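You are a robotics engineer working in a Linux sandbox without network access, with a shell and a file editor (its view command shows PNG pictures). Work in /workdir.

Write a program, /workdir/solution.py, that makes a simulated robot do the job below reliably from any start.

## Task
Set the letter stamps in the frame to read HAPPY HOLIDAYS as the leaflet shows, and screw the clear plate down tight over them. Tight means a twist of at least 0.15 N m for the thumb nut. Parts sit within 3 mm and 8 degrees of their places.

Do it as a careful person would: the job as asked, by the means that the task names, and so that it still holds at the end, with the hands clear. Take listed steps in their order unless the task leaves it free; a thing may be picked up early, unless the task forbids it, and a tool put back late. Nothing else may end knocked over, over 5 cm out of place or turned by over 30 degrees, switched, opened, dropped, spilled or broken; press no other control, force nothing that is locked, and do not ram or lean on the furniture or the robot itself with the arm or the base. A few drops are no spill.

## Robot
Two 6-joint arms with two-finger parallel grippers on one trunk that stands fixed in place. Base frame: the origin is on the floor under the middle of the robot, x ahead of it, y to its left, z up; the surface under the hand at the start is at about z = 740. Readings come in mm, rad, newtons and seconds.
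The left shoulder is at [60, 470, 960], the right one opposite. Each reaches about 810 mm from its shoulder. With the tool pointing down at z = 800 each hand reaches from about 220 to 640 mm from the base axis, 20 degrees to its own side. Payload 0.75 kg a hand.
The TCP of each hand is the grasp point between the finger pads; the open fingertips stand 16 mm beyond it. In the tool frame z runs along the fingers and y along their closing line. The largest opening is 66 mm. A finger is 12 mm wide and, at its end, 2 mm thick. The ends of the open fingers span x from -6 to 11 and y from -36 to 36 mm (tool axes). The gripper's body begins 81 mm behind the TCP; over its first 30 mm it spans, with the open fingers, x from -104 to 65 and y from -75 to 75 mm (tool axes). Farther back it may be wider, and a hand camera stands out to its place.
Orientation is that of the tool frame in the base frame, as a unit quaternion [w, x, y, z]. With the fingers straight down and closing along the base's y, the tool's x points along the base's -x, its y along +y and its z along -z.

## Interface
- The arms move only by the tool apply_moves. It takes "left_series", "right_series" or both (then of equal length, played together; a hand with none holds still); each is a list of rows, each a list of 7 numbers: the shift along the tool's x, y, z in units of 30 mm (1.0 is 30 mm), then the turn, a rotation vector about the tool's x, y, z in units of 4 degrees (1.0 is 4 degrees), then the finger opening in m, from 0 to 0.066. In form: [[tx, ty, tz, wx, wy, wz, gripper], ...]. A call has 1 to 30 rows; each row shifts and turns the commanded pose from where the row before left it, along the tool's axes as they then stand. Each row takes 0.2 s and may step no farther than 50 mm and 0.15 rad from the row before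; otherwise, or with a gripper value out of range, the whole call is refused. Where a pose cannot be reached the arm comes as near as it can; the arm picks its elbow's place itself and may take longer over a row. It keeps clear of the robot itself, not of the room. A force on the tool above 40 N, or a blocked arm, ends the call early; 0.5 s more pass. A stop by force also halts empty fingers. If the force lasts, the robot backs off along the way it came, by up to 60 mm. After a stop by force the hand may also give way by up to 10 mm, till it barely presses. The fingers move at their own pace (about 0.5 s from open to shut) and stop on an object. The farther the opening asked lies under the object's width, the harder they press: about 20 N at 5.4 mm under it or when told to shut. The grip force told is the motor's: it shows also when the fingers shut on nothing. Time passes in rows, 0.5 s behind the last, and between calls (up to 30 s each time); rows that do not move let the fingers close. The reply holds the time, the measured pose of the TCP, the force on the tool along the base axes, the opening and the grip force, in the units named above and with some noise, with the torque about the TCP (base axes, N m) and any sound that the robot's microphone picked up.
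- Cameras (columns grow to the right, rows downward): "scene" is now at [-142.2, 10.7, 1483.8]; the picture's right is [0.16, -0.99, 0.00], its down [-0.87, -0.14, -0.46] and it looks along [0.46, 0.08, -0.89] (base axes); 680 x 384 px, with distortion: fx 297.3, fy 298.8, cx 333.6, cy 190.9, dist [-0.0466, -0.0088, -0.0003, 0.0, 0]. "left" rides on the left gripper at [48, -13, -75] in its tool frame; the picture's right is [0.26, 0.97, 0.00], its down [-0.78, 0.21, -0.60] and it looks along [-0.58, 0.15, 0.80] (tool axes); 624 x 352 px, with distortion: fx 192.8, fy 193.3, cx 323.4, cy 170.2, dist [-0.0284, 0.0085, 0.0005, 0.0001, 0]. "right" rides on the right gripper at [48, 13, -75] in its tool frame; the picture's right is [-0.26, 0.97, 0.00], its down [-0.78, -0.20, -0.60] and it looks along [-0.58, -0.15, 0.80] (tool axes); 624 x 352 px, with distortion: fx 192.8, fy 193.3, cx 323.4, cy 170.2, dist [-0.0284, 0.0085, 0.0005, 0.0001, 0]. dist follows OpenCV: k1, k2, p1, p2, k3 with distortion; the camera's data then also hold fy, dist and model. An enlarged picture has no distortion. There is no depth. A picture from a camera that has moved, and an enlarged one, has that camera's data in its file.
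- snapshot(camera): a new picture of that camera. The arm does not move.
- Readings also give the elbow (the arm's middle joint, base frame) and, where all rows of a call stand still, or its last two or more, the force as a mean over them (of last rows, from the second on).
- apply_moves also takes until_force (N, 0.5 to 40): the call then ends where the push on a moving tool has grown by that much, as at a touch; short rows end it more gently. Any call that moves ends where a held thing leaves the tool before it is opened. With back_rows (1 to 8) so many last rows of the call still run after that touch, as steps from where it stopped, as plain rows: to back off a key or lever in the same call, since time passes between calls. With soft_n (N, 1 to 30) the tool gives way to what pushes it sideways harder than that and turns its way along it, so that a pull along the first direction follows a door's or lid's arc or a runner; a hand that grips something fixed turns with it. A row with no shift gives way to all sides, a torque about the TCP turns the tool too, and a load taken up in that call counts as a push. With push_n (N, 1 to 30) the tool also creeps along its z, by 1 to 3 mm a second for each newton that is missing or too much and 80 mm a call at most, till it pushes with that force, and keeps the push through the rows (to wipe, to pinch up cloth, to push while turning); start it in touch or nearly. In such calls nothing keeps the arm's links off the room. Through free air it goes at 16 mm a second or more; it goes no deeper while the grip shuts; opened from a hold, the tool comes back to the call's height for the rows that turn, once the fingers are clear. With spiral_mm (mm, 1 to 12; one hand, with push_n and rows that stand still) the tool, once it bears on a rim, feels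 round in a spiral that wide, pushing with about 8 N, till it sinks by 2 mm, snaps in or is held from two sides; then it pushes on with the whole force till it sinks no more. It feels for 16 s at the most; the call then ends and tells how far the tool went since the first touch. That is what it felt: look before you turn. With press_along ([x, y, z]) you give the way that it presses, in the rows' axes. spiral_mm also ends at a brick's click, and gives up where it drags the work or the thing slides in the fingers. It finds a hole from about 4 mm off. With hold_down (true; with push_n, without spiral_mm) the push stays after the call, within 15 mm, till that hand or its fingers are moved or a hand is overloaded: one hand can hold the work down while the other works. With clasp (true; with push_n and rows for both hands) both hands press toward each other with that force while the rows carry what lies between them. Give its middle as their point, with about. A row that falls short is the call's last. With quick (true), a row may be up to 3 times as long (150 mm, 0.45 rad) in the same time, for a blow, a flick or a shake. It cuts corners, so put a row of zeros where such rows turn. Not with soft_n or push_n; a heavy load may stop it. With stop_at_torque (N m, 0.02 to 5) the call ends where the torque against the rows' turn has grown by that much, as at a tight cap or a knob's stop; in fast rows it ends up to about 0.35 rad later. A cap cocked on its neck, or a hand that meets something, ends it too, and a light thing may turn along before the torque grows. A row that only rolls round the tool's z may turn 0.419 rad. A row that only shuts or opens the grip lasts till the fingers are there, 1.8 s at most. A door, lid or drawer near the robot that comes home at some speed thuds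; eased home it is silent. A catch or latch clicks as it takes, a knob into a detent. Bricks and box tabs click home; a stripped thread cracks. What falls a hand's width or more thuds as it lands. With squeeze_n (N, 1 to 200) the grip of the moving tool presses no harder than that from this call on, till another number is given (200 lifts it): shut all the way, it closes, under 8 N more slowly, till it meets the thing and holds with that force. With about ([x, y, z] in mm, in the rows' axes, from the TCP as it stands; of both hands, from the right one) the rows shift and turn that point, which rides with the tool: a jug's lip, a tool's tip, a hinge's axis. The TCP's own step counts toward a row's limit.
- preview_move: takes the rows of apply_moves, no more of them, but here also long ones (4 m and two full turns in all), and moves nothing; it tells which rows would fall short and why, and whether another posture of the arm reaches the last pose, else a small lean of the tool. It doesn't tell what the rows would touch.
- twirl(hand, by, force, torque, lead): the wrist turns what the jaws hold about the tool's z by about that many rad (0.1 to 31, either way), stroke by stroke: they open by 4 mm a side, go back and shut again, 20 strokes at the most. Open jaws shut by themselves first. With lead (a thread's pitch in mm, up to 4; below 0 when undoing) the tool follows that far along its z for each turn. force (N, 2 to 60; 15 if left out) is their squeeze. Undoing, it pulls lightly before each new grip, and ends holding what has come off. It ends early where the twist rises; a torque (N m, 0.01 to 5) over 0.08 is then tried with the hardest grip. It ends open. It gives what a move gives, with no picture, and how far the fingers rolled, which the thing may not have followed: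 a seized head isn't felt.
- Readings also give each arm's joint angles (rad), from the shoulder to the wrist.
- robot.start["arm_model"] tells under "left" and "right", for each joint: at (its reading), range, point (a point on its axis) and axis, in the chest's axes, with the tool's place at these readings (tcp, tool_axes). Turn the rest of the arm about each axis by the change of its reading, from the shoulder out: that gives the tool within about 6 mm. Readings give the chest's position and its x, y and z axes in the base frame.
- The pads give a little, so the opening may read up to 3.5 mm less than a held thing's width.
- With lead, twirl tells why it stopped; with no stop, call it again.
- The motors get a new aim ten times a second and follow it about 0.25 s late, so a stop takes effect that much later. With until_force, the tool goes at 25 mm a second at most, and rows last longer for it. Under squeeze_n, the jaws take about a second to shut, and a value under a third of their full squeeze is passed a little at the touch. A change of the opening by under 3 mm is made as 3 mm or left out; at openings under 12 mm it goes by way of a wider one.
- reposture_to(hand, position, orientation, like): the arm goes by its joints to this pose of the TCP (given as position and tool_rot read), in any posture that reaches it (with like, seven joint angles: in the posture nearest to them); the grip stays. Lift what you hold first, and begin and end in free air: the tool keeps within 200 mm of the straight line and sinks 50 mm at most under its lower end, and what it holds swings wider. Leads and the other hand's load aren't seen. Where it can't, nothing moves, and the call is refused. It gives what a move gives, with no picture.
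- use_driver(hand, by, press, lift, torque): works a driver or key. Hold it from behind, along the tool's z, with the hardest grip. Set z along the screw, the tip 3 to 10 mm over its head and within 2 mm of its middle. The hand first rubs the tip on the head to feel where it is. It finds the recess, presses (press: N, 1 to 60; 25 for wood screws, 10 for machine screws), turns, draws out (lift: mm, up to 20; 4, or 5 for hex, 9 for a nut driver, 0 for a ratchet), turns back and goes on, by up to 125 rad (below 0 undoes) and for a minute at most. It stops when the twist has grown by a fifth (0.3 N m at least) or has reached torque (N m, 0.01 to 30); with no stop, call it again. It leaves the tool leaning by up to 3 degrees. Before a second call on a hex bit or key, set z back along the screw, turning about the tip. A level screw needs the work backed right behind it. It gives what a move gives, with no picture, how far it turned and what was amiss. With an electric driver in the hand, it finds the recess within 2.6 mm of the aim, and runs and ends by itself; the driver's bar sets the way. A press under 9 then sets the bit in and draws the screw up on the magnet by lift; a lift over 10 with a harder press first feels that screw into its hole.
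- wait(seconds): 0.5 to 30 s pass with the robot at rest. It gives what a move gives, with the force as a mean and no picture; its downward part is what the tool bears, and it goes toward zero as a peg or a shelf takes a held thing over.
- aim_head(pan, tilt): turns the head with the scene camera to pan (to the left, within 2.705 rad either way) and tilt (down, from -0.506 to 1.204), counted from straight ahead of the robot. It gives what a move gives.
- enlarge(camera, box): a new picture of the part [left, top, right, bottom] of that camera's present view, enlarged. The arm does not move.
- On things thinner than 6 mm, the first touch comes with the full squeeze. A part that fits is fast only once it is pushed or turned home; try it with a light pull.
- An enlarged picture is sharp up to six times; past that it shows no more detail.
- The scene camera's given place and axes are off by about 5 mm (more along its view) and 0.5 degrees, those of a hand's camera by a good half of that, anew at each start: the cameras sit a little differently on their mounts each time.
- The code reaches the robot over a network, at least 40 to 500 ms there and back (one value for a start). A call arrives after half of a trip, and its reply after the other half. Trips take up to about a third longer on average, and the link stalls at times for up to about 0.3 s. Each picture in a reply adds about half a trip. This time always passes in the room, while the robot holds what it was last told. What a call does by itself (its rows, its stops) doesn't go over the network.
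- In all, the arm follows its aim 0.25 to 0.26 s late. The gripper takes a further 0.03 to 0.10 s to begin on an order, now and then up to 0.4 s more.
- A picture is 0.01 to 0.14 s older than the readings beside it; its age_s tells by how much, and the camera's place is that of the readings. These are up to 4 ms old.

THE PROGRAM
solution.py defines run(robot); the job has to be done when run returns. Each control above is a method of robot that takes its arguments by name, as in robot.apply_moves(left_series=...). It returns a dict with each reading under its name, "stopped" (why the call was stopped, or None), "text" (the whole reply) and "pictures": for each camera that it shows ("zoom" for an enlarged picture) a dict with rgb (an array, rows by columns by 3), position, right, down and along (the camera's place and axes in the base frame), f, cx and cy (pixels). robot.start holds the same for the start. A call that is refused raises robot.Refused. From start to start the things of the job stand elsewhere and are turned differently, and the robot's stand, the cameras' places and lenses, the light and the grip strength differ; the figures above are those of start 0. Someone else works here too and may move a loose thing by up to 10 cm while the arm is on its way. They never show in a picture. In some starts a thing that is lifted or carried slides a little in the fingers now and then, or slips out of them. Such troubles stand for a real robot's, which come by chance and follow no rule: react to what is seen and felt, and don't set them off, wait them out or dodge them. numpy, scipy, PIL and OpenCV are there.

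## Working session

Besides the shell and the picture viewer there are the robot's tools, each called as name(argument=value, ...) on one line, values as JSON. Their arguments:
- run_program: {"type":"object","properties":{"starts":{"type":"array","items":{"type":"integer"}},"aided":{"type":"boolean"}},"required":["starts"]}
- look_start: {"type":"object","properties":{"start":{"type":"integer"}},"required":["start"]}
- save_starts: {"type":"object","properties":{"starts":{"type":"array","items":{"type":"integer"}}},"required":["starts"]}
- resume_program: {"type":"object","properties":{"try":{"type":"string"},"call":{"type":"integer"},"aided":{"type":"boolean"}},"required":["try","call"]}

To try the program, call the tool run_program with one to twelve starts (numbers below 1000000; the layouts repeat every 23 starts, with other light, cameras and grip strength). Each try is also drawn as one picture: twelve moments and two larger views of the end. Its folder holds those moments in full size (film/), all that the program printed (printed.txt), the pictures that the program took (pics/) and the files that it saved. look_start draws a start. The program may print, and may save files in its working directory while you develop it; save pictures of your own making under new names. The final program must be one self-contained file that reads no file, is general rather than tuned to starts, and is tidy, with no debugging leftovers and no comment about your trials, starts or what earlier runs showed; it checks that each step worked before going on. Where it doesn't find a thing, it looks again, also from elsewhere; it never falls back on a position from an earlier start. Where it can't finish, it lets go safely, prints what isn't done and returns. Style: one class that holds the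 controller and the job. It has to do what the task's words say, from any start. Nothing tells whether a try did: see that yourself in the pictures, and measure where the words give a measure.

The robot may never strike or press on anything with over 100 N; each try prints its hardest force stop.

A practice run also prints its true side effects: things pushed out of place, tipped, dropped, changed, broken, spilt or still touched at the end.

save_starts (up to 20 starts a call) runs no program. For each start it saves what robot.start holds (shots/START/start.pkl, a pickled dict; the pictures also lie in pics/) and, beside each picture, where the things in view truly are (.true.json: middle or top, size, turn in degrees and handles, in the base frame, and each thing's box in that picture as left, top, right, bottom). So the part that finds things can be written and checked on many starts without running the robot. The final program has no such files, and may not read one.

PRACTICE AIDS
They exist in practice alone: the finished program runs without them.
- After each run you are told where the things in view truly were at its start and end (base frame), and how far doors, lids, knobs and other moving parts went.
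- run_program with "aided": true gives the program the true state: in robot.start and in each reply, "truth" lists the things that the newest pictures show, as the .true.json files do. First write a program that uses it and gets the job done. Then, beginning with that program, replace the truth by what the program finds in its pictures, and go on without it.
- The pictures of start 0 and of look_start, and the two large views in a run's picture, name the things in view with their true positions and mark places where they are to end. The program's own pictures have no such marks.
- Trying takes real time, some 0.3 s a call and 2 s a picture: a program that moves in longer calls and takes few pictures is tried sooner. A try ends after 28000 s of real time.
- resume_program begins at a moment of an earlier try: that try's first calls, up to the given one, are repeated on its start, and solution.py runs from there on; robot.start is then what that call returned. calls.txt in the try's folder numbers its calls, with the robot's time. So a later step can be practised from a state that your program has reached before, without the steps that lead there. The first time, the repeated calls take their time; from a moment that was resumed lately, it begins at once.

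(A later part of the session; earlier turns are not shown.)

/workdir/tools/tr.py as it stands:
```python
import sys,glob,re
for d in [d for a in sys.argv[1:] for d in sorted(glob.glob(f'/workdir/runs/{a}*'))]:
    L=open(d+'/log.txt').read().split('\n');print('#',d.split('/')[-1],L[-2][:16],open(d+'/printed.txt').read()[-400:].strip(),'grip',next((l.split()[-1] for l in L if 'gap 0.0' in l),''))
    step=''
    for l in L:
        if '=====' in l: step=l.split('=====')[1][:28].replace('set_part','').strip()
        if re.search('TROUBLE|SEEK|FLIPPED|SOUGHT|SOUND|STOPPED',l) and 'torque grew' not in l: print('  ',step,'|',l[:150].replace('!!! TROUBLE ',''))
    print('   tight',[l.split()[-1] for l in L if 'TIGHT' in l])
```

run_program(starts=[58,59,60,61,62,63,64,65,66,67,68,74], aided=false)

```text
start 58: the program ran to its end; ended at 1440 s after 784 calls; force stops 0; side effects: none; picture: runs/033_start58/film.png
truly, at the start (base frame, mm): stamp frame middle [528.0, 21.0, 764.0], turned -90.0 degrees; red letter stamp middle [309.0, 123.0, 755.0], turned -147.0 degrees; red letter stamp middle [600.0, 304.0, 764.0], turned -90.0 degrees; blue letter stamp middle [600.0, 256.0, 764.0], turned -90.0 degrees; green letter stamp middle [392.0, 365.0, 755.0], turned 53.0 degrees; green letter stamp middle [656.0, 438.0, 755.0], turned -84.0 degrees; yellow letter stamp middle [550.0, 304.0, 764.0], turned -90.0 degrees; purple letter stamp middle [550.0, 256.0, 764.0], turned -90.0 degrees; orange letter stamp middle [622.0, 80.0, 755.0], turned -166.0 degrees; pink letter stamp middle [403.0, 118.0, 755.0], turned -103.0 degrees; pink letter stamp middle [500.0, 304.0, 764.0], turned -90.0 degrees; teal letter stamp middle [500.0, 256.0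, 764.0], turned -90.0 degrees; brown letter stamp middle [675.0, 338.0, 755.0], turned -52.0 degrees; brown letter stamp middle [448.0, -101.0, 755.0], turned 66.0 degrees; clear keeper plate middle [609.0, -286.0, 774.0], turned -93.0 degrees; thumb nut middle [504.0, -353.0, 755.0], turned -58.0 degrees
truly, at the end (base frame, mm): stamp frame middle [345.0, 50.0, 764.0], turned -85.0 degrees; red letter stamp middle [327.0, 16.0, 757.0], turned -85.0 degrees; red letter stamp middle [363.0, 72.0, 757.0], turned -85.0 degrees; blue letter stamp middle [326.0, 37.0, 757.0], turned -85.0 degrees; green letter stamp middle [361.0, 93.0, 757.0], turned -85.0 degrees; green letter stamp middle [318.0, 121.0, 757.0], turned -85.0 degrees; yellow letter stamp middle [324.0, 59.0, 757.0], turned 95.0 degrees; purple letter stamp middle [322.0, 80.0, 757.0], turned -85.0 degrees; orange letter stamp middle [320.0, 100.0, 757.0], turned 96.0 degrees; pink letter stamp middle [367.0, 30.0, 757.0], turned -85.0 degrees; pink letter stamp middle [365.0, 51.0, 757.0], turned -85.0 degrees; teal letter stamp middle [331.0, -25.0, 757.0], turned -85.0 degrees; brown letter stamp middle [329.0, -4.0, 757.0], turned -85.0 degrees; brown letter stamp middle [368.0, 10.0, 757.0], turned -85.0 degrees; clear keeper plate middle [346.0, 49.0, 786.0], turned -85.0 degrees; thumb nut middle [353.0, -50.0, 784.0], turned 26.0 degrees
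Done. Twist on the nuts: 0.26 N m, 0.26 N m

start 59: the program ran to its end; ended at 1259 s after 725 calls; force stops 0; side effects: none; picture: runs/033_start59/film.png
truly, at the start (base frame, mm): stamp frame middle [524.0, 14.0, 764.0], turned 8.0 degrees; red letter stamp middle [504.0, 447.0, 755.0], turned -99.0 degrees; red letter stamp middle [600.0, 304.0, 764.0], turned -90.0 degrees; blue letter stamp middle [600.0, 256.0, 764.0], turned -90.0 degrees; green letter stamp middle [637.0, 154.0, 755.0], turned 176.0 degrees; green letter stamp middle [432.0, 125.0, 755.0], turned 41.0 degrees; yellow letter stamp middle [550.0, 304.0, 764.0], turned -90.0 degrees; purple letter stamp middle [550.0, 256.0, 764.0], turned -90.0 degrees; orange letter stamp middle [350.0, 121.0, 755.0], turned 1.0 degrees; pink letter stamp middle [383.0, 260.0, 755.0], turned -173.0 degrees; pink letter stamp middle [500.0, 304.0, 764.0], turned -90.0 degrees; teal letter stamp middle [500.0, 256.0, 764.0], turned -90.0 degrees; brown letter stamp middle [432.0, 174.0, 755.0], turned -12.0 degrees; brown letter stamp middle [583.0, -83.0, 755.0], turned 76.0 degrees; clear keeper plate middle [564.0, -243.0, 774.0], turned -90.0 degrees; thumb nut middle [446.0, -391.0, 747.0], turned -44.0 degrees
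truly, at the end (base frame, mm): stamp frame middle [329.0, 53.0, 764.0], turned -79.0 degrees; red letter stamp middle [316.0, 18.0, 757.0], turned -79.0 degrees; red letter stamp middle [345.0, 77.0, 757.0], turned -79.0 degrees; blue letter stamp middle [312.0, 39.0, 757.0], turned -79.0 degrees; green letter stamp middle [295.0, 121.0, 757.0], turned -78.0 degrees; green letter stamp middle [341.0, 98.0, 757.0], turned -79.0 degrees; yellow letter stamp middle [308.0, 59.0, 757.0], turned -79.0 degrees; purple letter stamp middle [304.0, 80.0, 757.0], turned -79.0 degrees; orange letter stamp middle [299.0, 100.0, 757.0], turned 101.0 degrees; pink letter stamp middle [353.0, 36.0, 757.0], turned -79.0 degrees; pink letter stamp middle [349.0, 57.0, 757.0], turned -79.0 degrees; teal letter stamp middle [324.0, -23.0, 757.0], turned -78.0 degrees; brown letter stamp middle [357.0, 16.0, 757.0], turned -79.0 degrees; brown letter stamp middle [320.0, -2.0, 757.0], turned -79.0 degrees; clear keeper plate middle [329.0, 52.0, 786.0], turned -79.0 degrees; thumb nut middle [349.0, -45.0, 784.0], turned 95.0 degrees
Done. Twist on the nuts: 0.24 N m, 0.24 N m

start 60: the program ran to its end; ended at 1300 s after 688 calls; force stops 0; side effects: none; picture: runs/033_start60/film.png
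truly, at the start (base frame, mm): stamp frame middle [578.0, 108.0, 764.0], turned -152.0 degrees; red letter stamp middle [410.0, 366.0, 755.0], turned -20.0 degrees; red letter stamp middle [650.0, 404.0, 764.0], turned -90.0 degrees; blue letter stamp middle [650.0, 356.0, 764.0], turned -90.0 degrees; green letter stamp middle [499.0, 545.0, 755.0], turned -107.0 degrees; green letter stamp middle [480.0, 373.0, 749.0], turned 114.0 degrees; yellow letter stamp middle [600.0, 404.0, 764.0], turned -90.0 degrees; purple letter stamp middle [600.0, 356.0, 764.0], turned -90.0 degrees; orange letter stamp middle [538.0, 514.0, 755.0], turned -54.0 degrees; pink letter stamp middle [712.0, 255.0, 755.0], turned -103.0 degrees; pink letter stamp middle [550.0, 404.0, 764.0], turned -90.0 degrees; teal letter stamp middle [550.0, 356.0, 764.0], turned -90.0 degrees; brown letter stamp middle [559.0, 241.0, 755.0], turned -82.0 degrees; brown letter stamp middle [406.0, -82.0, 755.0], turned -37.0 degrees; clear keeper plate middle [607.0, -135.0, 774.0], turned -87.0 degrees; thumb nut middle [441.0, -263.0, 747.0], turned 37.0 degrees
truly, at the end (base frame, mm): stamp frame middle [326.0, 48.0, 764.0], turned -96.0 degrees; red letter stamp middle [348.0, 67.0, 757.0], turned -95.0 degrees; red letter stamp middle [303.0, 19.0, 757.0], turned -96.0 degrees; blue letter stamp middle [305.0, 39.0, 757.0], turned -95.0 degrees; green letter stamp middle [313.0, 123.0, 757.0], turned -96.0 degrees; yellow letter stamp middle [307.0, 60.0, 757.0], turned 85.0 degrees; purple letter stamp middle [309.0, 82.0, 757.0], turned -96.0 degrees; orange letter stamp middle [311.0, 102.0, 757.0], turned -96.0 degrees; pink letter stamp middle [344.0, 25.0, 757.0], turned -96.0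 degrees; pink letter stamp middle [346.0, 46.0, 757.0], turned -95.0 degrees; teal letter stamp middle [299.0, -23.0, 757.0], turned -95.0 degrees; brown letter stamp middle [342.0, 4.0, 757.0], turned -95.0 degrees; brown letter stamp middle [301.0, -2.0, 757.0], turned -96.0 degrees; clear keeper plate middle [326.0, 48.0, 786.0], turned -96.0 degrees; thumb nut middle [336.0, 147.0, 784.0], turned 19.0 degrees; thumb nut middle [316.0, -52.0, 784.0], turned -164.0 degrees
Done. Twist on the nuts: 0.23 N m, 0.24 N m

start 61: the program ran to its end; ended at 1561 s after 793 calls; force stops 0; side effects: none; picture: runs/033_start61/film.png
truly, at the start (base frame, mm): stamp frame middle [572.0, -92.0, 764.0], turned -86.0 degrees; red letter stamp middle [326.0, 17.0, 755.0], turned -171.0 degrees; red letter stamp middle [600.0, 204.0, 764.0], turned -90.0 degrees; blue letter stamp middle [600.0, 156.0, 764.0], turned -90.0 degrees; green letter stamp middle [658.0, -239.0, 755.0], turned 41.0 degrees; green letter stamp middle [391.0, 289.0, 755.0], turned -101.0 degrees; yellow letter stamp middle [550.0, 204.0, 764.0], turned -90.0 degrees; purple letter stamp middle [550.0, 156.0, 764.0], turned -90.0 degrees; orange letter stamp middle [403.0, 248.0, 755.0], turned -114.0 degrees; pink letter stamp middle [456.0, 304.0, 755.0], turned -55.0 degrees; pink letter stamp middle [500.0, 204.0, 764.0], turned -90.0 degrees; teal letter stamp middle [500.0, 156.0, 764.0], turned -90.0 degrees; brown letter stamp middle [671.0, 184.0, 755.0], turned -90.0 degrees; brown letter stamp middle [398.0, -190.0, 755.0], turned 28.0 degrees; clear keeper plate middle [552.0, -338.0, 774.0], turned -90.0 degrees; thumb nut middle [459.0, -67.0, 747.0],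 turned -58.0 degrees
truly, at the end (base frame, mm): stamp frame middle [340.0, 34.0, 764.0], turned -100.0 degrees; red letter stamp middle [363.0, 51.0, 757.0], turned -100.0 degrees; red letter stamp middle [315.0, 6.0, 757.0], turned -100.0 degrees; blue letter stamp middle [318.0, 27.0, 757.0], turned -100.0 degrees; green letter stamp middle [333.0, 110.0, 757.0], turned -100.0 degrees; green letter stamp middle [367.0, 72.0, 757.0], turned -99.0 degrees; yellow letter stamp middle [322.0, 48.0, 757.0], turned 80.0 degrees; purple letter stamp middle [325.0, 68.0, 757.0], turned -100.0 degrees; orange letter stamp middle [329.0, 89.0, 757.0], turned -100.0 degrees; pink letter stamp middle [356.0, 10.0, 757.0], turned -99.0 degrees; pink letter stamp middle [359.0, 30.0, 757.0], turned -100.0 degrees; teal letter stamp middle [307.0, -35.0, 757.0], turned -101.0 degrees; brown letter stamp middle [311.0, -14.0, 757.0], turned -100.0 degrees; brown letter stamp middle [352.0, -11.0, 757.0], turned -100.0 degrees; clear keeper plate middle [339.0, 33.0, 786.0], turned 80.0 degrees; thumb nut middle [357.0, 132.0, 784.0], turned 26.0 degrees
Done. Twist on the nuts: 0.23 N m, 0.22 N m

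start 62: the program ran to its end; ended at 1857 s after 847 calls; force stops 0; side effects: none; picture: runs/033_start62/film.png
truly, at the start (base frame, mm): stamp frame middle [495.0, -28.0, 764.0], turned 180.0 degrees; red letter stamp middle [683.0, 353.0, 755.0], turned 142.0 degrees; red letter stamp middle [600.0, 204.0, 764.0], turned -90.0 degrees; blue letter stamp middle [600.0, 156.0, 764.0], turned -90.0 degrees; green letter stamp middle [402.0, 249.0, 755.0], turned -141.0 degrees; green letter stamp middle [662.0, 222.0, 755.0], turned 48.0 degrees; yellow letter stamp middle [550.0, 204.0, 764.0], turned -90.0 degrees; purple letter stamp middle [550.0, 156.0, 764.0], turned -90.0 degrees; orange letter stamp middle [482.0, -181.0, 755.0], turned 161.0 degrees; pink letter stamp middle [345.0, 23.0, 755.0], turned -173.0 degrees; pink letter stamp middle [500.0, 204.0, 764.0], turned -90.0 degrees; teal letter stamp middle [500.0, 156.0, 764.0], turned -90.0 degrees; brown letter stamp middle [419.0, 85.0, 755.0], turned 131.0 degrees; brown letter stamp middle [497.0, -323.0, 763.0], turned 48.0 degrees; clear keeper plate middle [580.0, -340.0, 774.0], turned -90.0 degrees; thumb nut middle [531.0, -156.0, 747.0], turned -54.0 degrees
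truly, at the end (base frame, mm): stamp frame middle [337.0, 48.0, 764.0], turned 89.0 degrees; red letter stamp middle [317.0, 27.0, 757.0], turned 89.0 degrees; red letter stamp middle [358.0, 79.0, 757.0], turned 90.0 degrees; green letter stamp middle [317.0, 6.0, 757.0], turned 90.0 degrees; green letter stamp middle [356.0, -26.0, 757.0], turned 90.0 degrees; yellow letter stamp middle [357.0, 37.0, 757.0], turned 89.0 degrees; purple letter stamp middle [357.0, 16.0, 757.0], turned 89.0 degrees; orange letter stamp middle [357.0, -5.0, 757.0], turned -91.0 degrees; pink letter stamp middle [317.0, 69.0, 757.0], turned 89.0 degrees; pink letter stamp middle [317.0, 48.0, 757.0], turned 89.0 degrees; teal letter stamp middle [358.0, 121.0, 757.0], turned 89.0 degrees; brown letter stamp middle [358.0, 100.0, 757.0], turned 89.0 degrees; brown letter stamp middle [318.0, 90.0, 757.0], turned 90.0 degrees; clear keeper plate middle [338.0, 49.0, 786.0], turned 89.0 degrees; thumb nut middle [339.0, 148.0, 784.0], turned -130.0 degrees; thumb nut middle [336.0, -52.0, 784.0], turned 170.0 degrees
Done. Twist on the nuts: 0.26 N m, 0.27 N m

start 63: the program ran to its end; ended at 1432 s after 657 calls; force stops 0; side effects: none; picture: runs/033_start63/film.png
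truly, at the start (base frame, mm): stamp frame middle [504.0, 30.0, 764.0], turned 20.0 degrees; red letter stamp middle [425.0, 374.0, 755.0], turned 44.0 degrees; red letter stamp middle [600.0, 354.0, 764.0], turned -90.0 degrees; blue letter stamp middle [600.0, 306.0, 764.0], turned -90.0 degrees; green letter stamp middle [770.0, 348.0, 755.0], turned -114.0 degrees; green letter stamp middle [601.0, 192.0, 755.0], turned 30.0 degrees; yellow letter stamp middle [550.0, 354.0, 764.0], turned -90.0 degrees; purple letter stamp middle [550.0, 306.0, 764.0], turned -90.0 degrees; orange letter stamp middle [461.0, 513.0, 755.0], turned 160.0 degrees; pink letter stamp middle [423.0, 239.0, 755.0], turned 171.0 degrees; pink letter stamp middle [500.0, 354.0, 764.0], turned -90.0 degrees; teal letter stamp middle [500.0, 306.0, 764.0], turned -90.0 degrees; brown letter stamp middle [514.0, 180.0, 755.0], turned 48.0 degrees; brown letter stamp middle [681.0, -203.0, 755.0], turned -19.0 degrees; clear keeper plate middle [565.0, -225.0, 774.0], turned -90.0 degrees; thumb nut middle [467.0, -305.0, 755.0], turned -179.0 degrees
truly, at the end (base frame, mm): stamp frame middle [341.0, 54.0, 764.0], turned 81.0 degrees; red letter stamp middle [366.0, 81.0, 757.0], turned 81.0 degrees; red letter stamp middle [318.0, 36.0, 757.0], turned 81.0 degrees; blue letter stamp middle [362.0, 61.0, 757.0], turned 81.0 degrees; green letter stamp middle [349.0, -22.0, 757.0], turned 81.0 degrees; green letter stamp middle [315.0, 15.0, 757.0], turned 81.0 degrees; yellow letter stamp middle [359.0, 40.0, 757.0], turned -99.0 degrees; purple letter stamp middle [355.0, 20.0, 757.0], turned 81.0 degrees; orange letter stamp middle [352.0, -1.0, 757.0], turned 81.0 degrees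; pink letter stamp middle [325.0, 77.0, 757.0], turned 81.0 degrees; pink letter stamp middle [321.0, 57.0, 757.0], turned 81.0 degrees; teal letter stamp middle [372.0, 123.0, 757.0], turned 81.0 degrees; brown letter stamp middle [328.0, 98.0, 757.0], turned 81.0 degrees; brown letter stamp middle [369.0, 102.0, 757.0], turned 81.0 degrees; clear keeper plate middle [342.0, 54.0, 786.0], turned -99.0 degrees; thumb nut middle [357.0, 152.0, 784.0], turned 119.0 degrees
Done. Twist on the nuts: 0.24 N m, 0.24 N m

start 64: the program ran to its end; ended at 946 s after 518 calls; force stops 2, the hardest at 40 N; side effects: none; picture: runs/033_start64/film.png
truly, at the start (base frame, mm): stamp frame middle [553.0, 37.0, 764.0], turned -170.0 degrees; red letter stamp middle [574.0, 447.0, 755.0], turned -104.0 degrees; red letter stamp middle [600.0, 304.0, 764.0], turned -90.0 degrees; blue letter stamp middle [600.0, 256.0, 764.0], turned -90.0 degrees; green letter stamp middle [427.0, -125.0, 755.0], turned -151.0 degrees; green letter stamp middle [652.0, 130.0, 755.0], turned -50.0 degrees; yellow letter stamp middle [550.0, 304.0, 764.0], turned -90.0 degrees; purple letter stamp middle [550.0, 256.0, 764.0], turned -90.0 degrees; orange letter stamp middle [712.0, 350.0, 755.0], turned -131.0 degrees; pink letter stamp middle [533.0, 147.0, 755.0], turned -29.0 degrees; pink letter stamp middle [500.0, 304.0, 764.0], turned -90.0 degrees; teal letter stamp middle [500.0, 256.0, 764.0], turned -90.0 degrees; brown letter stamp middle [665.0, 290.0, 755.0], turned -134.0 degrees; brown letter stamp middle [393.0, -352.0, 755.0], turned -16.0 degrees; clear keeper plate middle [588.0, -277.0, 774.0], turned -95.0 degrees; thumb nut middle [370.0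, -72.0, 747.0], turned -65.0 degrees
truly, at the end (base frame, mm): stamp frame middle [344.0, 45.0, 764.0], turned -92.0 degrees; red letter stamp middle [574.0, 447.0, 755.0], turned -104.0 degrees; red letter stamp middle [365.0, 65.0, 757.0], turned -92.0 degrees; blue letter stamp middle [602.0, 251.0, 764.0], turned -90.0 degrees; green letter stamp middle [366.0, 86.0, 757.0], turned -92.0 degrees; green letter stamp middle [327.0, 120.0, 757.0], turned -92.0 degrees; yellow letter stamp middle [552.0, 299.0, 764.0], turned -90.0 degrees; purple letter stamp middle [553.0, 251.0, 764.0], turned -91.0 degrees; orange letter stamp middle [284.0, 341.0, 755.0], turned 85.0 degrees; pink letter stamp middle [363.0, 23.0, 757.0], turned -92.0 degrees; pink letter stamp middle [364.0, 44.0, 757.0], turned -92.0 degrees; teal letter stamp middle [503.0, 251.0, 764.0], turned -90.0 degrees; brown letter stamp middle [665.0, 290.0, 755.0], turned -134.0 degrees; brown letter stamp middle [362.0, 3.0, 757.0], turned -93.0 degrees; clear keeper plate middle [588.0, -277.0, 774.0], turned -95.0 degrees; thumb nut middle [301.0, -277.0, 747.0], turned -60.0 degrees
Stopped, as no grasp holds good. Not done: stamp O, stamp L, stamp I, stamp D, stamp A, stamp Y, stamp S, clear plate, thumb nut, thumb nut.

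start 65: the program ran to its end; ended at 1274 s after 693 calls; force stops 0; side effects: none; picture: runs/033_start65/film.png
truly, at the start (base frame, mm): stamp frame middle [490.0, 84.0, 764.0], turned -9.0 degrees; red letter stamp middle [705.0, 380.0, 755.0], turned 124.0 degrees; red letter stamp middle [600.0, 354.0, 764.0], turned -90.0 degrees; blue letter stamp middle [600.0, 306.0, 764.0], turned -90.0 degrees; green letter stamp middle [651.0, 180.0, 755.0], turned -166.0 degrees; green letter stamp middle [658.0, 343.0, 755.0], turned -171.0 degrees; yellow letter stamp middle [550.0, 354.0, 764.0], turned -90.0 degrees; purple letter stamp middle [550.0, 306.0, 764.0], turned -90.0 degrees; orange letter stamp middle [435.0, 516.0, 755.0], turned -126.0 degrees; pink letter stamp middle [442.0, 212.0, 755.0], turned -14.0 degrees; pink letter stamp middle [500.0, 354.0, 764.0], turned -90.0 degrees; teal letter stamp middle [500.0, 306.0, 764.0], turned -90.0 degrees; brown letter stamp middle [306.0, 280.0, 755.0], turned -145.0 degrees; brown letter stamp middle [404.0, -90.0, 755.0], turned -161.0 degrees; clear keeper plate middle [554.0, -228.0, 774.0], turned -85.0 degrees; thumb nut middle [342.0, -43.0, 747.0], turned -84.0 degrees
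truly, at the end (base frame, mm): stamp frame middle [333.0, 40.0, 764.0], turned 86.0 degrees; red letter stamp middle [355.0, 69.0, 757.0], turned 85.0 degrees; red letter stamp middle [312.0, 20.0, 757.0], turned 85.0 degrees; blue letter stamp middle [354.0, 48.0, 757.0], turned 85.0 degrees; green letter stamp middle [347.0, -35.0, 757.0], turned 85.0 degrees; green letter stamp middle [310.0, 0.0, 757.0], turned 86.0 degrees; yellow letter stamp middle [353.0, 28.0, 757.0], turned -95.0 degrees; purple letter stamp middle [350.0, 7.0, 757.0], turned 86.0 degrees; orange letter stamp middle [349.0, -15.0, 757.0], turned -94.0 degrees; pink letter stamp middle [315.0, 62.0, 757.0], turned 85.0 degrees; pink letter stamp middle [313.0, 41.0, 757.0], turned 86.0 degrees; teal letter stamp middle [359.0, 111.0, 757.0], turned 86.0 degrees; brown letter stamp middle [316.0, 83.0, 757.0], turned 86.0 degrees; brown letter stamp middle [357.0, 90.0, 757.0], turned 86.0 degrees; clear keeper plate middle [333.0, 41.0, 786.0], turned 85.0 degrees; thumb nut middle [325.0, -60.0, 784.0], turned 106.0 degrees
Done. Twist on the nuts: 0.26 N m, 0.24 N m

start 66: the program ran to its end; ended at 1222 s after 694 calls; force stops 0; side effects: none; picture: runs/033_start66/film.png
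truly, at the start (base frame, mm): stamp frame middle [492.0, 52.0, 764.0], turned -179.0 degrees; red letter stamp middle [526.0, 534.0, 755.0], turned -157.0 degrees; red letter stamp middle [600.0, 354.0, 764.0], turned -90.0 degrees; blue letter stamp middle [600.0, 306.0, 764.0], turned -90.0 degrees; green letter stamp middle [675.0, 404.0, 755.0], turned -35.0 degrees; green letter stamp middle [485.0, 462.0, 749.0], turned 96.0 degrees; yellow letter stamp middle [550.0, 354.0, 764.0], turned -90.0 degrees; purple letter stamp middle [550.0, 306.0, 764.0], turned -90.0 degrees; orange letter stamp middle [443.0, 154.0, 755.0], turned -131.0 degrees; pink letter stamp middle [432.0, 318.0, 755.0], turned -82.0 degrees; pink letter stamp middle [500.0, 354.0, 764.0], turned -90.0 degrees; teal letter stamp middle [500.0, 306.0, 764.0], turned -90.0 degrees; brown letter stamp middle [595.0, 190.0, 755.0], turned -165.0 degrees; brown letter stamp middle [571.0, 130.0, 755.0], turned 63.0 degrees; clear keeper plate middle [622.0, -145.0, 774.0], turned -89.0 degrees; thumb nut middle [567.0, -358.0, 747.0], turned -140.0 degrees
truly, at the end (base frame, mm): stamp frame middle [321.0, 50.0, 764.0], turned -96.0 degrees; red letter stamp middle [298.0, 21.0, 757.0], turned -96.0 degrees; red letter stamp middle [343.0, 69.0, 757.0], turned -97.0 degrees; blue letter stamp middle [300.0, 42.0, 757.0], turned -96.0 degrees; green letter stamp middle [345.0, 90.0, 757.0], turned 84.0 degrees; green letter stamp middle [309.0, 125.0, 757.0], turned -97.0 degrees; yellow letter stamp middle [303.0, 63.0, 757.0], turned 84.0 degrees; purple letter stamp middle [304.0, 84.0, 757.0], turned -96.0 degrees; orange letter stamp middle [307.0, 104.0, 757.0], turned -97.0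 degrees; pink letter stamp middle [339.0, 27.0, 757.0], turned -97.0 degrees; pink letter stamp middle [341.0, 48.0, 757.0], turned -96.0 degrees; teal letter stamp middle [293.0, -21.0, 757.0], turned -96.0 degrees; brown letter stamp middle [336.0, 6.0, 757.0], turned -97.0 degrees; brown letter stamp middle [295.0, 0.0, 757.0], turned -96.0 degrees; clear keeper plate middle [320.0, 50.0, 786.0], turned -96.0 degrees; thumb nut middle [310.0, -49.0, 784.0], turned -13.0 degrees
Done. Twist on the nuts: 0.28 N m, 0.26 N m

start 67: the program ran to its end; ended at 1318 s after 651 calls; force stops 0; side effects: none; picture: runs/033_start67/film.png
truly, at the start (base frame, mm): stamp frame middle [501.0, 28.0, 764.0], turned -14.0 degrees; red letter stamp middle [435.0, 158.0, 755.0], turned -117.0 degrees; red letter stamp middle [600.0, 304.0, 764.0], turned -90.0 degrees; blue letter stamp middle [600.0, 256.0, 764.0], turned -90.0 degrees; green letter stamp middle [646.0, -87.0, 755.0], turned -138.0 degrees; green letter stamp middle [443.0, 258.0, 755.0], turned -40.0 degrees; yellow letter stamp middle [550.0, 304.0, 764.0], turned -90.0 degrees; purple letter stamp middle [550.0, 256.0, 764.0], turned -90.0 degrees; orange letter stamp middle [547.0, 135.0, 755.0], turned -18.0 degrees; pink letter stamp middle [705.0, 410.0, 755.0], turned 16.0 degrees; pink letter stamp middle [500.0, 304.0, 764.0], turned -90.0 degrees; teal letter stamp middle [500.0, 256.0, 764.0], turned -90.0 degrees; brown letter stamp middle [722.0, 281.0, 755.0], turned -40.0 degrees; brown letter stamp middle [724.0, -296.0, 755.0], turned -149.0 degrees; clear keeper plate middle [580.0, -240.0, 774.0], turned -90.0 degrees; thumb nut middle [424.0, -306.0, 747.0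], turned -4.0 degrees
truly, at the end (base frame, mm): stamp frame middle [346.0, 45.0, 764.0], turned -90.0 degrees; red letter stamp middle [326.0, 14.0, 757.0], turned -90.0 degrees; red letter stamp middle [366.0, 66.0, 757.0], turned -90.0 degrees; blue letter stamp middle [326.0, 35.0, 757.0], turned -90.0 degrees; green letter stamp middle [327.0, 119.0, 757.0], turned -90.0 degrees; green letter stamp middle [366.0, 87.0, 757.0], turned -90.0 degrees; yellow letter stamp middle [326.0, 56.0, 757.0], turned 90.0 degrees; purple letter stamp middle [326.0, 77.0, 757.0], turned -90.0 degrees; orange letter stamp middle [327.0, 98.0, 757.0], turned 90.0 degrees; pink letter stamp middle [366.0, 24.0, 757.0], turned -90.0 degrees; pink letter stamp middle [366.0, 45.0, 757.0], turned -90.0 degrees; teal letter stamp middle [326.0, -28.0, 757.0], turned -90.0 degrees; brown letter stamp middle [326.0, -7.0, 757.0], turned -90.0 degrees; brown letter stamp middle [365.0, 3.0, 757.0], turned -90.0 degrees; clear keeper plate middle [345.0, 45.0, 786.0], turned -90.0 degrees; thumb nut middle [346.0, 145.0, 784.0], turned -56.0 degrees
Done. Twist on the nuts: 0.25 N m, 0.23 N m

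start 68: the program ran to its end; ended at 1460 s after 720 calls; force stops 0; side effects: none; picture: runs/033_start68/film.png
truly, at the start (base frame, mm): stamp frame middle [523.0, 28.0, 764.0], turned -27.0 degrees; red letter stamp middle [347.0, 225.0, 755.0], turned 110.0 degrees; red letter stamp middle [600.0, 304.0, 764.0], turned -90.0 degrees; blue letter stamp middle [600.0, 256.0, 764.0], turned -90.0 degrees; green letter stamp middle [755.0, 253.0, 755.0], turned 100.0 degrees; green letter stamp middle [380.0, 319.0, 755.0], turned 43.0 degrees; yellow letter stamp middle [550.0, 304.0, 764.0], turned -90.0 degrees; purple letter stamp middle [550.0, 256.0, 764.0], turned -90.0 degrees; orange letter stamp middle [681.0, 242.0, 755.0], turned 45.0 degrees; pink letter stamp middle [280.0, 350.0, 755.0], turned 119.0 degrees; pink letter stamp middle [500.0, 304.0, 764.0], turned -90.0 degrees; teal letter stamp middle [500.0, 256.0, 764.0], turned -90.0 degrees; brown letter stamp middle [637.0, 418.0, 755.0], turned 136.0 degrees; brown letter stamp middle [422.0, -226.0, 755.0], turned 7.0 degrees; clear keeper plate middle [588.0, -231.0, 774.0], turned -103.0 degrees; thumb nut middle [399.0, -166.0, 747.0], turned 97.0 degrees
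truly, at the end (base frame, mm): stamp frame middle [338.0, 60.0, 764.0], turned -87.0 degrees; red letter stamp middle [320.0, 28.0, 757.0], turned -87.0 degrees; red letter stamp middle [357.0, 82.0, 757.0], turned -87.0 degrees; blue letter stamp middle [318.0, 49.0, 757.0], turned -87.0 degrees; green letter stamp middle [314.0, 133.0, 757.0], turned -87.0 degrees; green letter stamp middle [356.0, 103.0, 757.0], turned -87.0 degrees; yellow letter stamp middle [317.0, 70.0, 757.0], turned -87.0 degrees; purple letter stamp middle [316.0, 91.0, 757.0], turned -87.0 degrees; orange letter stamp middle [315.0, 112.0, 757.0], turned 93.0 degrees; pink letter stamp middle [358.0, 61.0, 757.0], turned -87.0 degrees; teal letter stamp middle [322.0, -14.0, 757.0], turned -87.0 degrees; brown letter stamp middle [360.0, 20.0, 757.0], turned -86.0 degrees; brown letter stamp middle [321.0, 7.0, 757.0], turned -87.0 degrees; clear keeper plate middle [338.0, 60.0, 786.0], turned -87.0 degrees; thumb nut middle [343.0, -39.0, 784.0], turned -155.0 degrees; thumb nut middle [333.0, 160.0, 784.0], turned 120.0 degrees
Done. Twist on the nuts: 0.25 N m, 0.22 N m

start 74: the program ran to its end; ended at 1294 s after 703 calls; force stops 0; side effects: none; picture: runs/033_start74/film.png
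truly, at the start (base frame, mm): stamp frame middle [492.0, 59.0, 764.0], turned 80.0 degrees; red letter stamp middle [613.0, 489.0, 755.0], turned 105.0 degrees; red letter stamp middle [600.0, 354.0, 764.0], turned -90.0 degrees; blue letter stamp middle [600.0, 306.0, 764.0], turned -90.0 degrees; green letter stamp middle [321.0, 211.0, 755.0], turned 18.0 degrees; green letter stamp middle [662.0, 212.0, 755.0], turned 161.0 degrees; yellow letter stamp middle [550.0, 354.0, 764.0], turned -90.0 degrees; purple letter stamp middle [550.0, 306.0, 764.0], turned -90.0 degrees; orange letter stamp middle [621.0, 111.0, 755.0], turned 36.0 degrees; pink letter stamp middle [345.0, 286.0, 755.0], turned 15.0 degrees; pink letter stamp middle [500.0, 354.0, 764.0], turned -90.0 degrees; teal letter stamp middle [500.0, 306.0, 764.0], turned -90.0 degrees; brown letter stamp middle [395.0, 178.0, 755.0], turned -153.0 degrees; brown letter stamp middle [543.0, -109.0, 763.0], turned -44.0 degrees; clear keeper plate middle [603.0, -218.0, 774.0], turned -96.0 degrees; thumb nut middle [307.0, -34.0, 747.0], turned 122.0 degrees
truly, at the end (base frame, mm): stamp frame middle [347.0, 54.0, 764.0], turned 83.0 degrees; red letter stamp middle [324.0, 36.0, 757.0], turned 83.0 degrees; red letter stamp middle [370.0, 82.0, 757.0], turned 83.0 degrees; blue letter stamp middle [368.0, 62.0, 757.0], turned 83.0 degrees; green letter stamp middle [322.0, 15.0, 757.0], turned 83.0 degrees; green letter stamp middle [358.0, -22.0, 757.0], turned 84.0 degrees; yellow letter stamp middle [365.0, 41.0, 757.0], turned 83.0 degrees; purple letter stamp middle [363.0, 20.0, 757.0], turned 83.0 degrees; orange letter stamp middle [360.0, -1.0, 757.0], turned 83.0 degrees; pink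 letter stamp middle [329.0, 77.0, 757.0], turned 83.0 degrees; pink letter stamp middle [327.0, 56.0, 757.0], turned 83.0 degrees; teal letter stamp middle [376.0, 124.0, 757.0], turned 83.0 degrees; brown letter stamp middle [332.0, 98.0, 757.0], turned 83.0 degrees; brown letter stamp middle [373.0, 103.0, 757.0], turned 83.0 degrees; clear keeper plate middle [348.0, 54.0, 786.0], turned -97.0 degrees; thumb nut middle [359.0, 153.0, 784.0], turned 89.0 degrees
Done. Twist on the nuts: 0.24 N m, 0.23 N m
```

```bash
cd /workdir && python3 tools/tr.py 033 | cut -c1-260; cat tools/lg.sh
```

```text
# 033_start58 [781 1428s]  SEA Done. Twist on the nuts: 0.26 N m, 0.26 N m grip 33.1
   stamp H (-73.5, -2 | [288 552s] it is not where it was
   stamp D (10.5, -20 | [439 809s] it does not go down
   stamp D (10.5, -20 | [446 818s] it does not go down
   stamp A (31.5, -20 | [477 864s] it does not go down
   tight ['0.26', '0.26']
# 033_start59 [722 1247s]  SEA Done. Twist on the nuts: 0.24 N m, 0.24 N m grip 33.1
   stamp A (-21.0, 20 | [172 322s] it does not go down
   stamp A (-21.0, 20 | [182 333s] it does not go down
   stamp P (21.0, 20. | [236 409s] it does not go down
   stamp P (21.0, 20. | [247 422s] it does not go down
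   tight ['0.24', '0.24']
# 033_start60 [685 1287s]  SEA Done. Twist on the nuts: 0.23 N m, 0.24 N m grip 28.1
   tight ['0.23', '0.24']
# 033_start61 [790 1548s]  SEA Done. Twist on the nuts: 0.23 N m, 0.22 N m grip 20.0
   stamp S (73.5, -20 | [537 1047s] it does not go down
   tight ['0.23', '0.22']
# 033_start62 [844 1845s]  SEA Done. Twist on the nuts: 0.26 N m, 0.27 N m grip 31.6
   stamp Y (42.0, 20. | [228 487s] it is not where it was
   clear plate (0, 0, | [540 1143s] it is not where it was
   clear plate (0, 0, | [555 1174s] it is not where it was
   clear plate (0, 0, | [566 1187s]  SEEK clear plate [303.3, 665.0, 758.0] y178.7 t0.0
   clear plate (0, 0, | [630 1396s]  SOUGHT [574.5, -343.9, 777.1] y89.0 t0.4
   tight ['0.26', '0.27']
# 033_start63 [654 1419s]  SEA Done. Twist on the nuts: 0.24 N m, 0.24 N m grip 32.6
   tight ['0.24', '0.24']
# 033_start64 [516 942s] !!! T Stopped, as no grasp holds good. Not done: stamp O, stamp L, stamp I, stamp D, stamp A, stamp Y, stamp S, clear plate, thumb nut, thumb nut. grip 31.8
   haul_frame 12 | [131 288s] STOPPED apply_moves stopped in row 11 (right hand): the force on the tool passed its limit at 40 N (the readin
   haul_frame 12 | [132 292s] stopped in row 11 (right hand): the force on the tool passed its limit at 40 N (the readings are from after the stop); the comm
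   stamp O (-52.5, -2 | [375 789s] the frame is not where it was
   stamp O (-52.5, -2 | [393 808s] STOPPED apply_moves stopped in row 23 (left hand): the force on the tool passed its limit at 40 N (the reading
   stamp O (-52.5, -2 | [394 820s] stopped in row 23 (left hand): the force on the tool passed its limit at 40 N (the readings are from after the stop); the comma
   stamp O (-52.5, -2 | [407 839s] no grasp holds good
   stamp O (-52.5, -2 | [420 852s] no grasp holds good
   stamp O (-52.5, -2 | [432 863s] no grasp holds good
   stamp O (-52.5, -2 | [444 874s] no grasp holds good
   stamp O (-52.5, -2 | [456 886s] no grasp holds good
   stamp O (-52.5, -2 | [468 897s] no grasp holds good
   stamp O (-52.5, -2 | [480 908s] no grasp holds good
   stamp O (-52.5, -2 | [492 919s] no grasp holds good
   stamp O (-52.5, -2 | [504 930s] no grasp holds good
   stamp O (-52.5, -2 | [516 942s] no grasp holds good
   tight []
# 033_start65 [690 1263s]  SEA Done. Twist on the nuts: 0.26 N m, 0.24 N m grip 25.4
   stamp L (-31.5, -2 | [315 585s] it does not go down
   stamp I (-10.5, -2 | [346 628s] it does not go down
   stamp Y (52.5, -20 | [421 754s] it does not go down
   tight ['0.26', '0.24']
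# 033_start66 [691 1211s]  SEA Done. Twist on the nuts: 0.28 N m, 0.26 N m grip 33.2
   clear plate (0, 0, | [468 786s] STOPPED apply_moves stopped in row 6 (right hand): the held thing left the tool; the commanded pose is now the
   clear plate (0, 0, | [469 789s] it slipped out of the fingers
   tight ['0.28', '0.26']
# 033_start67 [648 1305s]  SEA Done. Twist on the nuts: 0.25 N m, 0.23 N m grip 31.3
   tight ['0.25', '0.23']
# 033_start68 [717 1448s]  SEA Done. Twist on the nuts: 0.25 N m, 0.22 N m grip 20.4
   stamp Y (42.0, 20. | [221 444s] it is not where it was
   tight ['0.25', '0.22']
# 033_start74 [700 1283s]  SEA Done. Twist on the nuts: 0.24 N m, 0.23 N m grip 29.5
   tight ['0.24', '0.23']
#!/bin/bash
# lg.sh run from to [exclude]
awk -F'[][ ]+' -v a=$2 -v b=$3 '{n=$2+0} n>=a && n<=b' /workdir/runs/$1/log.txt | grep -v -E "${4:-^$}" | sed -E 's/ v \[[^]]*\]//; s/ [0-9]+s\]/]/' | cut -c1-170
```

```bash
cd /workdir && tools/lg.sh 033_start64 100 140 "settle" | head -70; echo ......; tools/lg.sh 033_start64 365 422 "settle" | head -110
```

```text
[100]  DRAW 100.0 15 [557.0, 33.1, 757.5] y-170.7 t0.0 -> [372.2, -52.2, 757.5] y-153.4 t0.0
[103]   m21 frame 0.84 [556.3, 32.3, 757.0] y-170.8 t0.1 d [-0.7, -0.8, -0.5] 0.1
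[108]   gap 0.0 15.4 32.0
[110]   gap 26 26.4 0.1
[112]   m22 frame 0.80 [372.9, -52.2, 757.2] y-154.5 t0.0 d [-0.8, 2.3, -0.3] 0.2
[112]  DRAWN [372.9, -52.2, 757.2] y-154.5 t0.0
[112]  DRAW -100.0 11 [372.9, -52.2, 757.5] y-154.5 t0.0 -> [300.9, -39.1, 757.5] y-108.3 t0.0
[116]   m23 frame 0.84 [372.9, -52.0, 756.8] y-154.3 t0.0 d [0.0, 0.2, -0.7] 0.1
[119]   gap 0.0 15.4 31.7
[121]   gap 26 26.4 0.1
[123]   m24 frame 0.84 [290.8, -35.1, 756.8] y-116.5 t0.0 d [-13.3, 4.9, -0.7] 8.3
[123]  DRAWN [290.8, -35.1, 756.8] y-116.5 t0.0
[123]  DRAW 100.0 9 [290.8, -35.1, 757.5] y-116.5 t0.0 -> [346.2, 38.4, 757.5] y-89.5 t0.0
[126]   m25 frame 0.80 [290.9, -35.3, 757.3] y-116.7 t0.0 d [0.1, -0.2, -0.2] 0.1
[130]   gap 0.0 15.4 31.8
[131] STOPPED apply_moves stopped in row 11 (right hand): the force on the tool passed its limit at 40 N (the readin
[132] !!! TROUBLE stopped in row 11 (right hand): the force on the tool passed its limit at 40 N (the readings are from after the stop); the commanded pose is now the mea
[133]   gap 27 26.7 0.1
......
[370]   gap 0.0 16.8 31.8
[372]   m103 stamp O 0.83 [342.1, 264.9, 796.2] y0.3 t3.7 d [-1.4, 2.1, 0.4] 0.3
[372]   grip True [4.4, 0.7, 12.2] moved [1.3, 2.1, -0.5] [0.3, -0.1, -0.1]
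[372]  plan stamp O left lean 1 True [330.9, 96.6, 764.0] y87.3 t0.1 [-0.94, -0.72, 1.4, 0.04, 0.95, -2.42] 0.0s
[375]   m104 stamp O 0.84 [334.2, 102.7, 845.0] y84.6 t3.0 d [-0.0, 0.6, -1.2] 0.2
[375]   grip True [3.8, 0.9, 13.5] moved [-0.5, 0.1, 1.3] [-0.2, 0.1, -0.1]
[375]   m105 frame 0.35 [358.9, 35.9, 757.1] y-93.2 t0.0 d [10.5, -7.3, -0.4] 0.5
[375]   m106 frame 0.09 [349.4, 43.0, 757.6] y-93.2 t0.0 d [1.0, -0.2, 0.1] 0.4
[375]   m107 frame 0.40 [359.6, 49.5, 757.4] y-93.4 t0.0 d [11.2, 6.3, -0.1] 0.7
[375] !!! TROUBLE the frame is not where it was
[378]   m108 stamp O 0.83 [300.3, 327.5, 799.8] y84.4 t3.0 d [0.1, -0.6, 1.3] 0.2
[378]   grip True [4.3, 0.7, 12.2] moved [0.5, -0.1, -1.3] [0.0, 0.0, 0.2]
[380]   sink 2.5 miss [-0.1, -0.2, 2.2] F [-2.1, 0.2, 12.6]
[381]   gap 28 27.8 0.0
[392] SURVEY frame [346.6, 42.5, 759.1] y-92.9 t0.2; stamp O [289.3, 338.7, 763.0] y173.8 t0.0
[392]   overview m109
[392]  plan stamp O left lean 0 depth 3.5 w18  [-0.52, -1.15, 2.22, 0.05, 0.53, -0.38] 0.0s
[392]  plan stamp O left lean 0 depth 3.5 w18  [-0.52, -1.15, 2.22, 0.05, 0.53, -0.38] 0.1s
[393] STOPPED apply_moves stopped in row 23 (left hand): the force on the tool passed its limit at 40 N (the reading
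[394] !!! TROUBLE stopped in row 23 (left hand): the force on the tool passed its limit at 40 N (the readings are from after the stop); the commanded pose is now the meas
[395]  plan stamp O left lean 0 depth 3.5 w18  [-0.52, -1.15, 2.22, 0.05, 0.53, -0.38] 0.0s
[395]  plan stamp O left lean 0 depth 3.5 w18  [-0.52, -1.15, 2.22, 0.05, 0.53, -0.38] 0.0s
[398]   m110 stamp O 0.78 [302.2, 331.1, 764.0] y174.3 t4.1 d [12.9, -7.6, 1.0] 4.2
[398]  plan stamp O left lean 4 depth 3.5 w18  [-0.54, -1.15, 2.23, 0.07, 0.46, 1.14] 0.0s
[401]   m111 stamp O 0.88 [302.4, 331.0, 764.4] y-95.8 t4.0 d [0.1, -0.0, 0.4] 0.2
[404]   m112 stamp O 0.88 [302.0, 330.8, 764.5] y-95.9 t4.0 d [-0.3, -0.3, 0.1] 0.1
[407]   m113 stamp O 0.88 [302.1, 330.7, 764.2] y-95.8 t4.0 d [0.1, -0.1, -0.3] 0.1
[407] !!! TROUBLE no grasp holds good
[408]  plan stamp O left lean 4 depth 3.5 w18  [-0.54, -1.15, 2.23, 0.06, 0.46, 1.15] 0.0s
[408]  plan stamp O left lean 4 depth 3.5 w18  [-0.54, -1.15, 2.23, 0.06, 0.46, 1.15] 0.0s
[411]   m114 stamp O 0.88 [303.9, 329.3, 765.0] y-95.9 t4.0 d [1.8, -1.4, 0.8] 0.2
[411]  plan stamp O left lean 4 depth 3.5 w18  [-0.54, -1.15, 2.22, 0.06, 0.47, 1.15] 0.0s
[414]   m115 stamp O 0.89 [303.7, 329.2, 765.0] y-95.8 t4.0 d [-0.2, -0.1, -0.1] 0.1
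[417]   m116 stamp O 0.88 [303.6, 328.9, 764.9] y-95.9 t4.0 d [-0.1, -0.2, -0.0] 0.1
[420]   m117 stamp O 0.88 [303.4, 329.1, 764.9] y-95.9 t4.0 d [-0.2, 0.2, -0.0] 0.1
[420] !!! TROUBLE no grasp holds good
[420]  plan stamp O left lean 4 depth 3.5 w18  [-0.54, -1.15, 2.22, 0.05, 0.47, 1.15] 0.0s
[420]  plan stamp O left lean 4 depth 3.5 w18  [-0.54, -1.15, 2.22, 0.05, 0.47, 1.15] 0.0s
```

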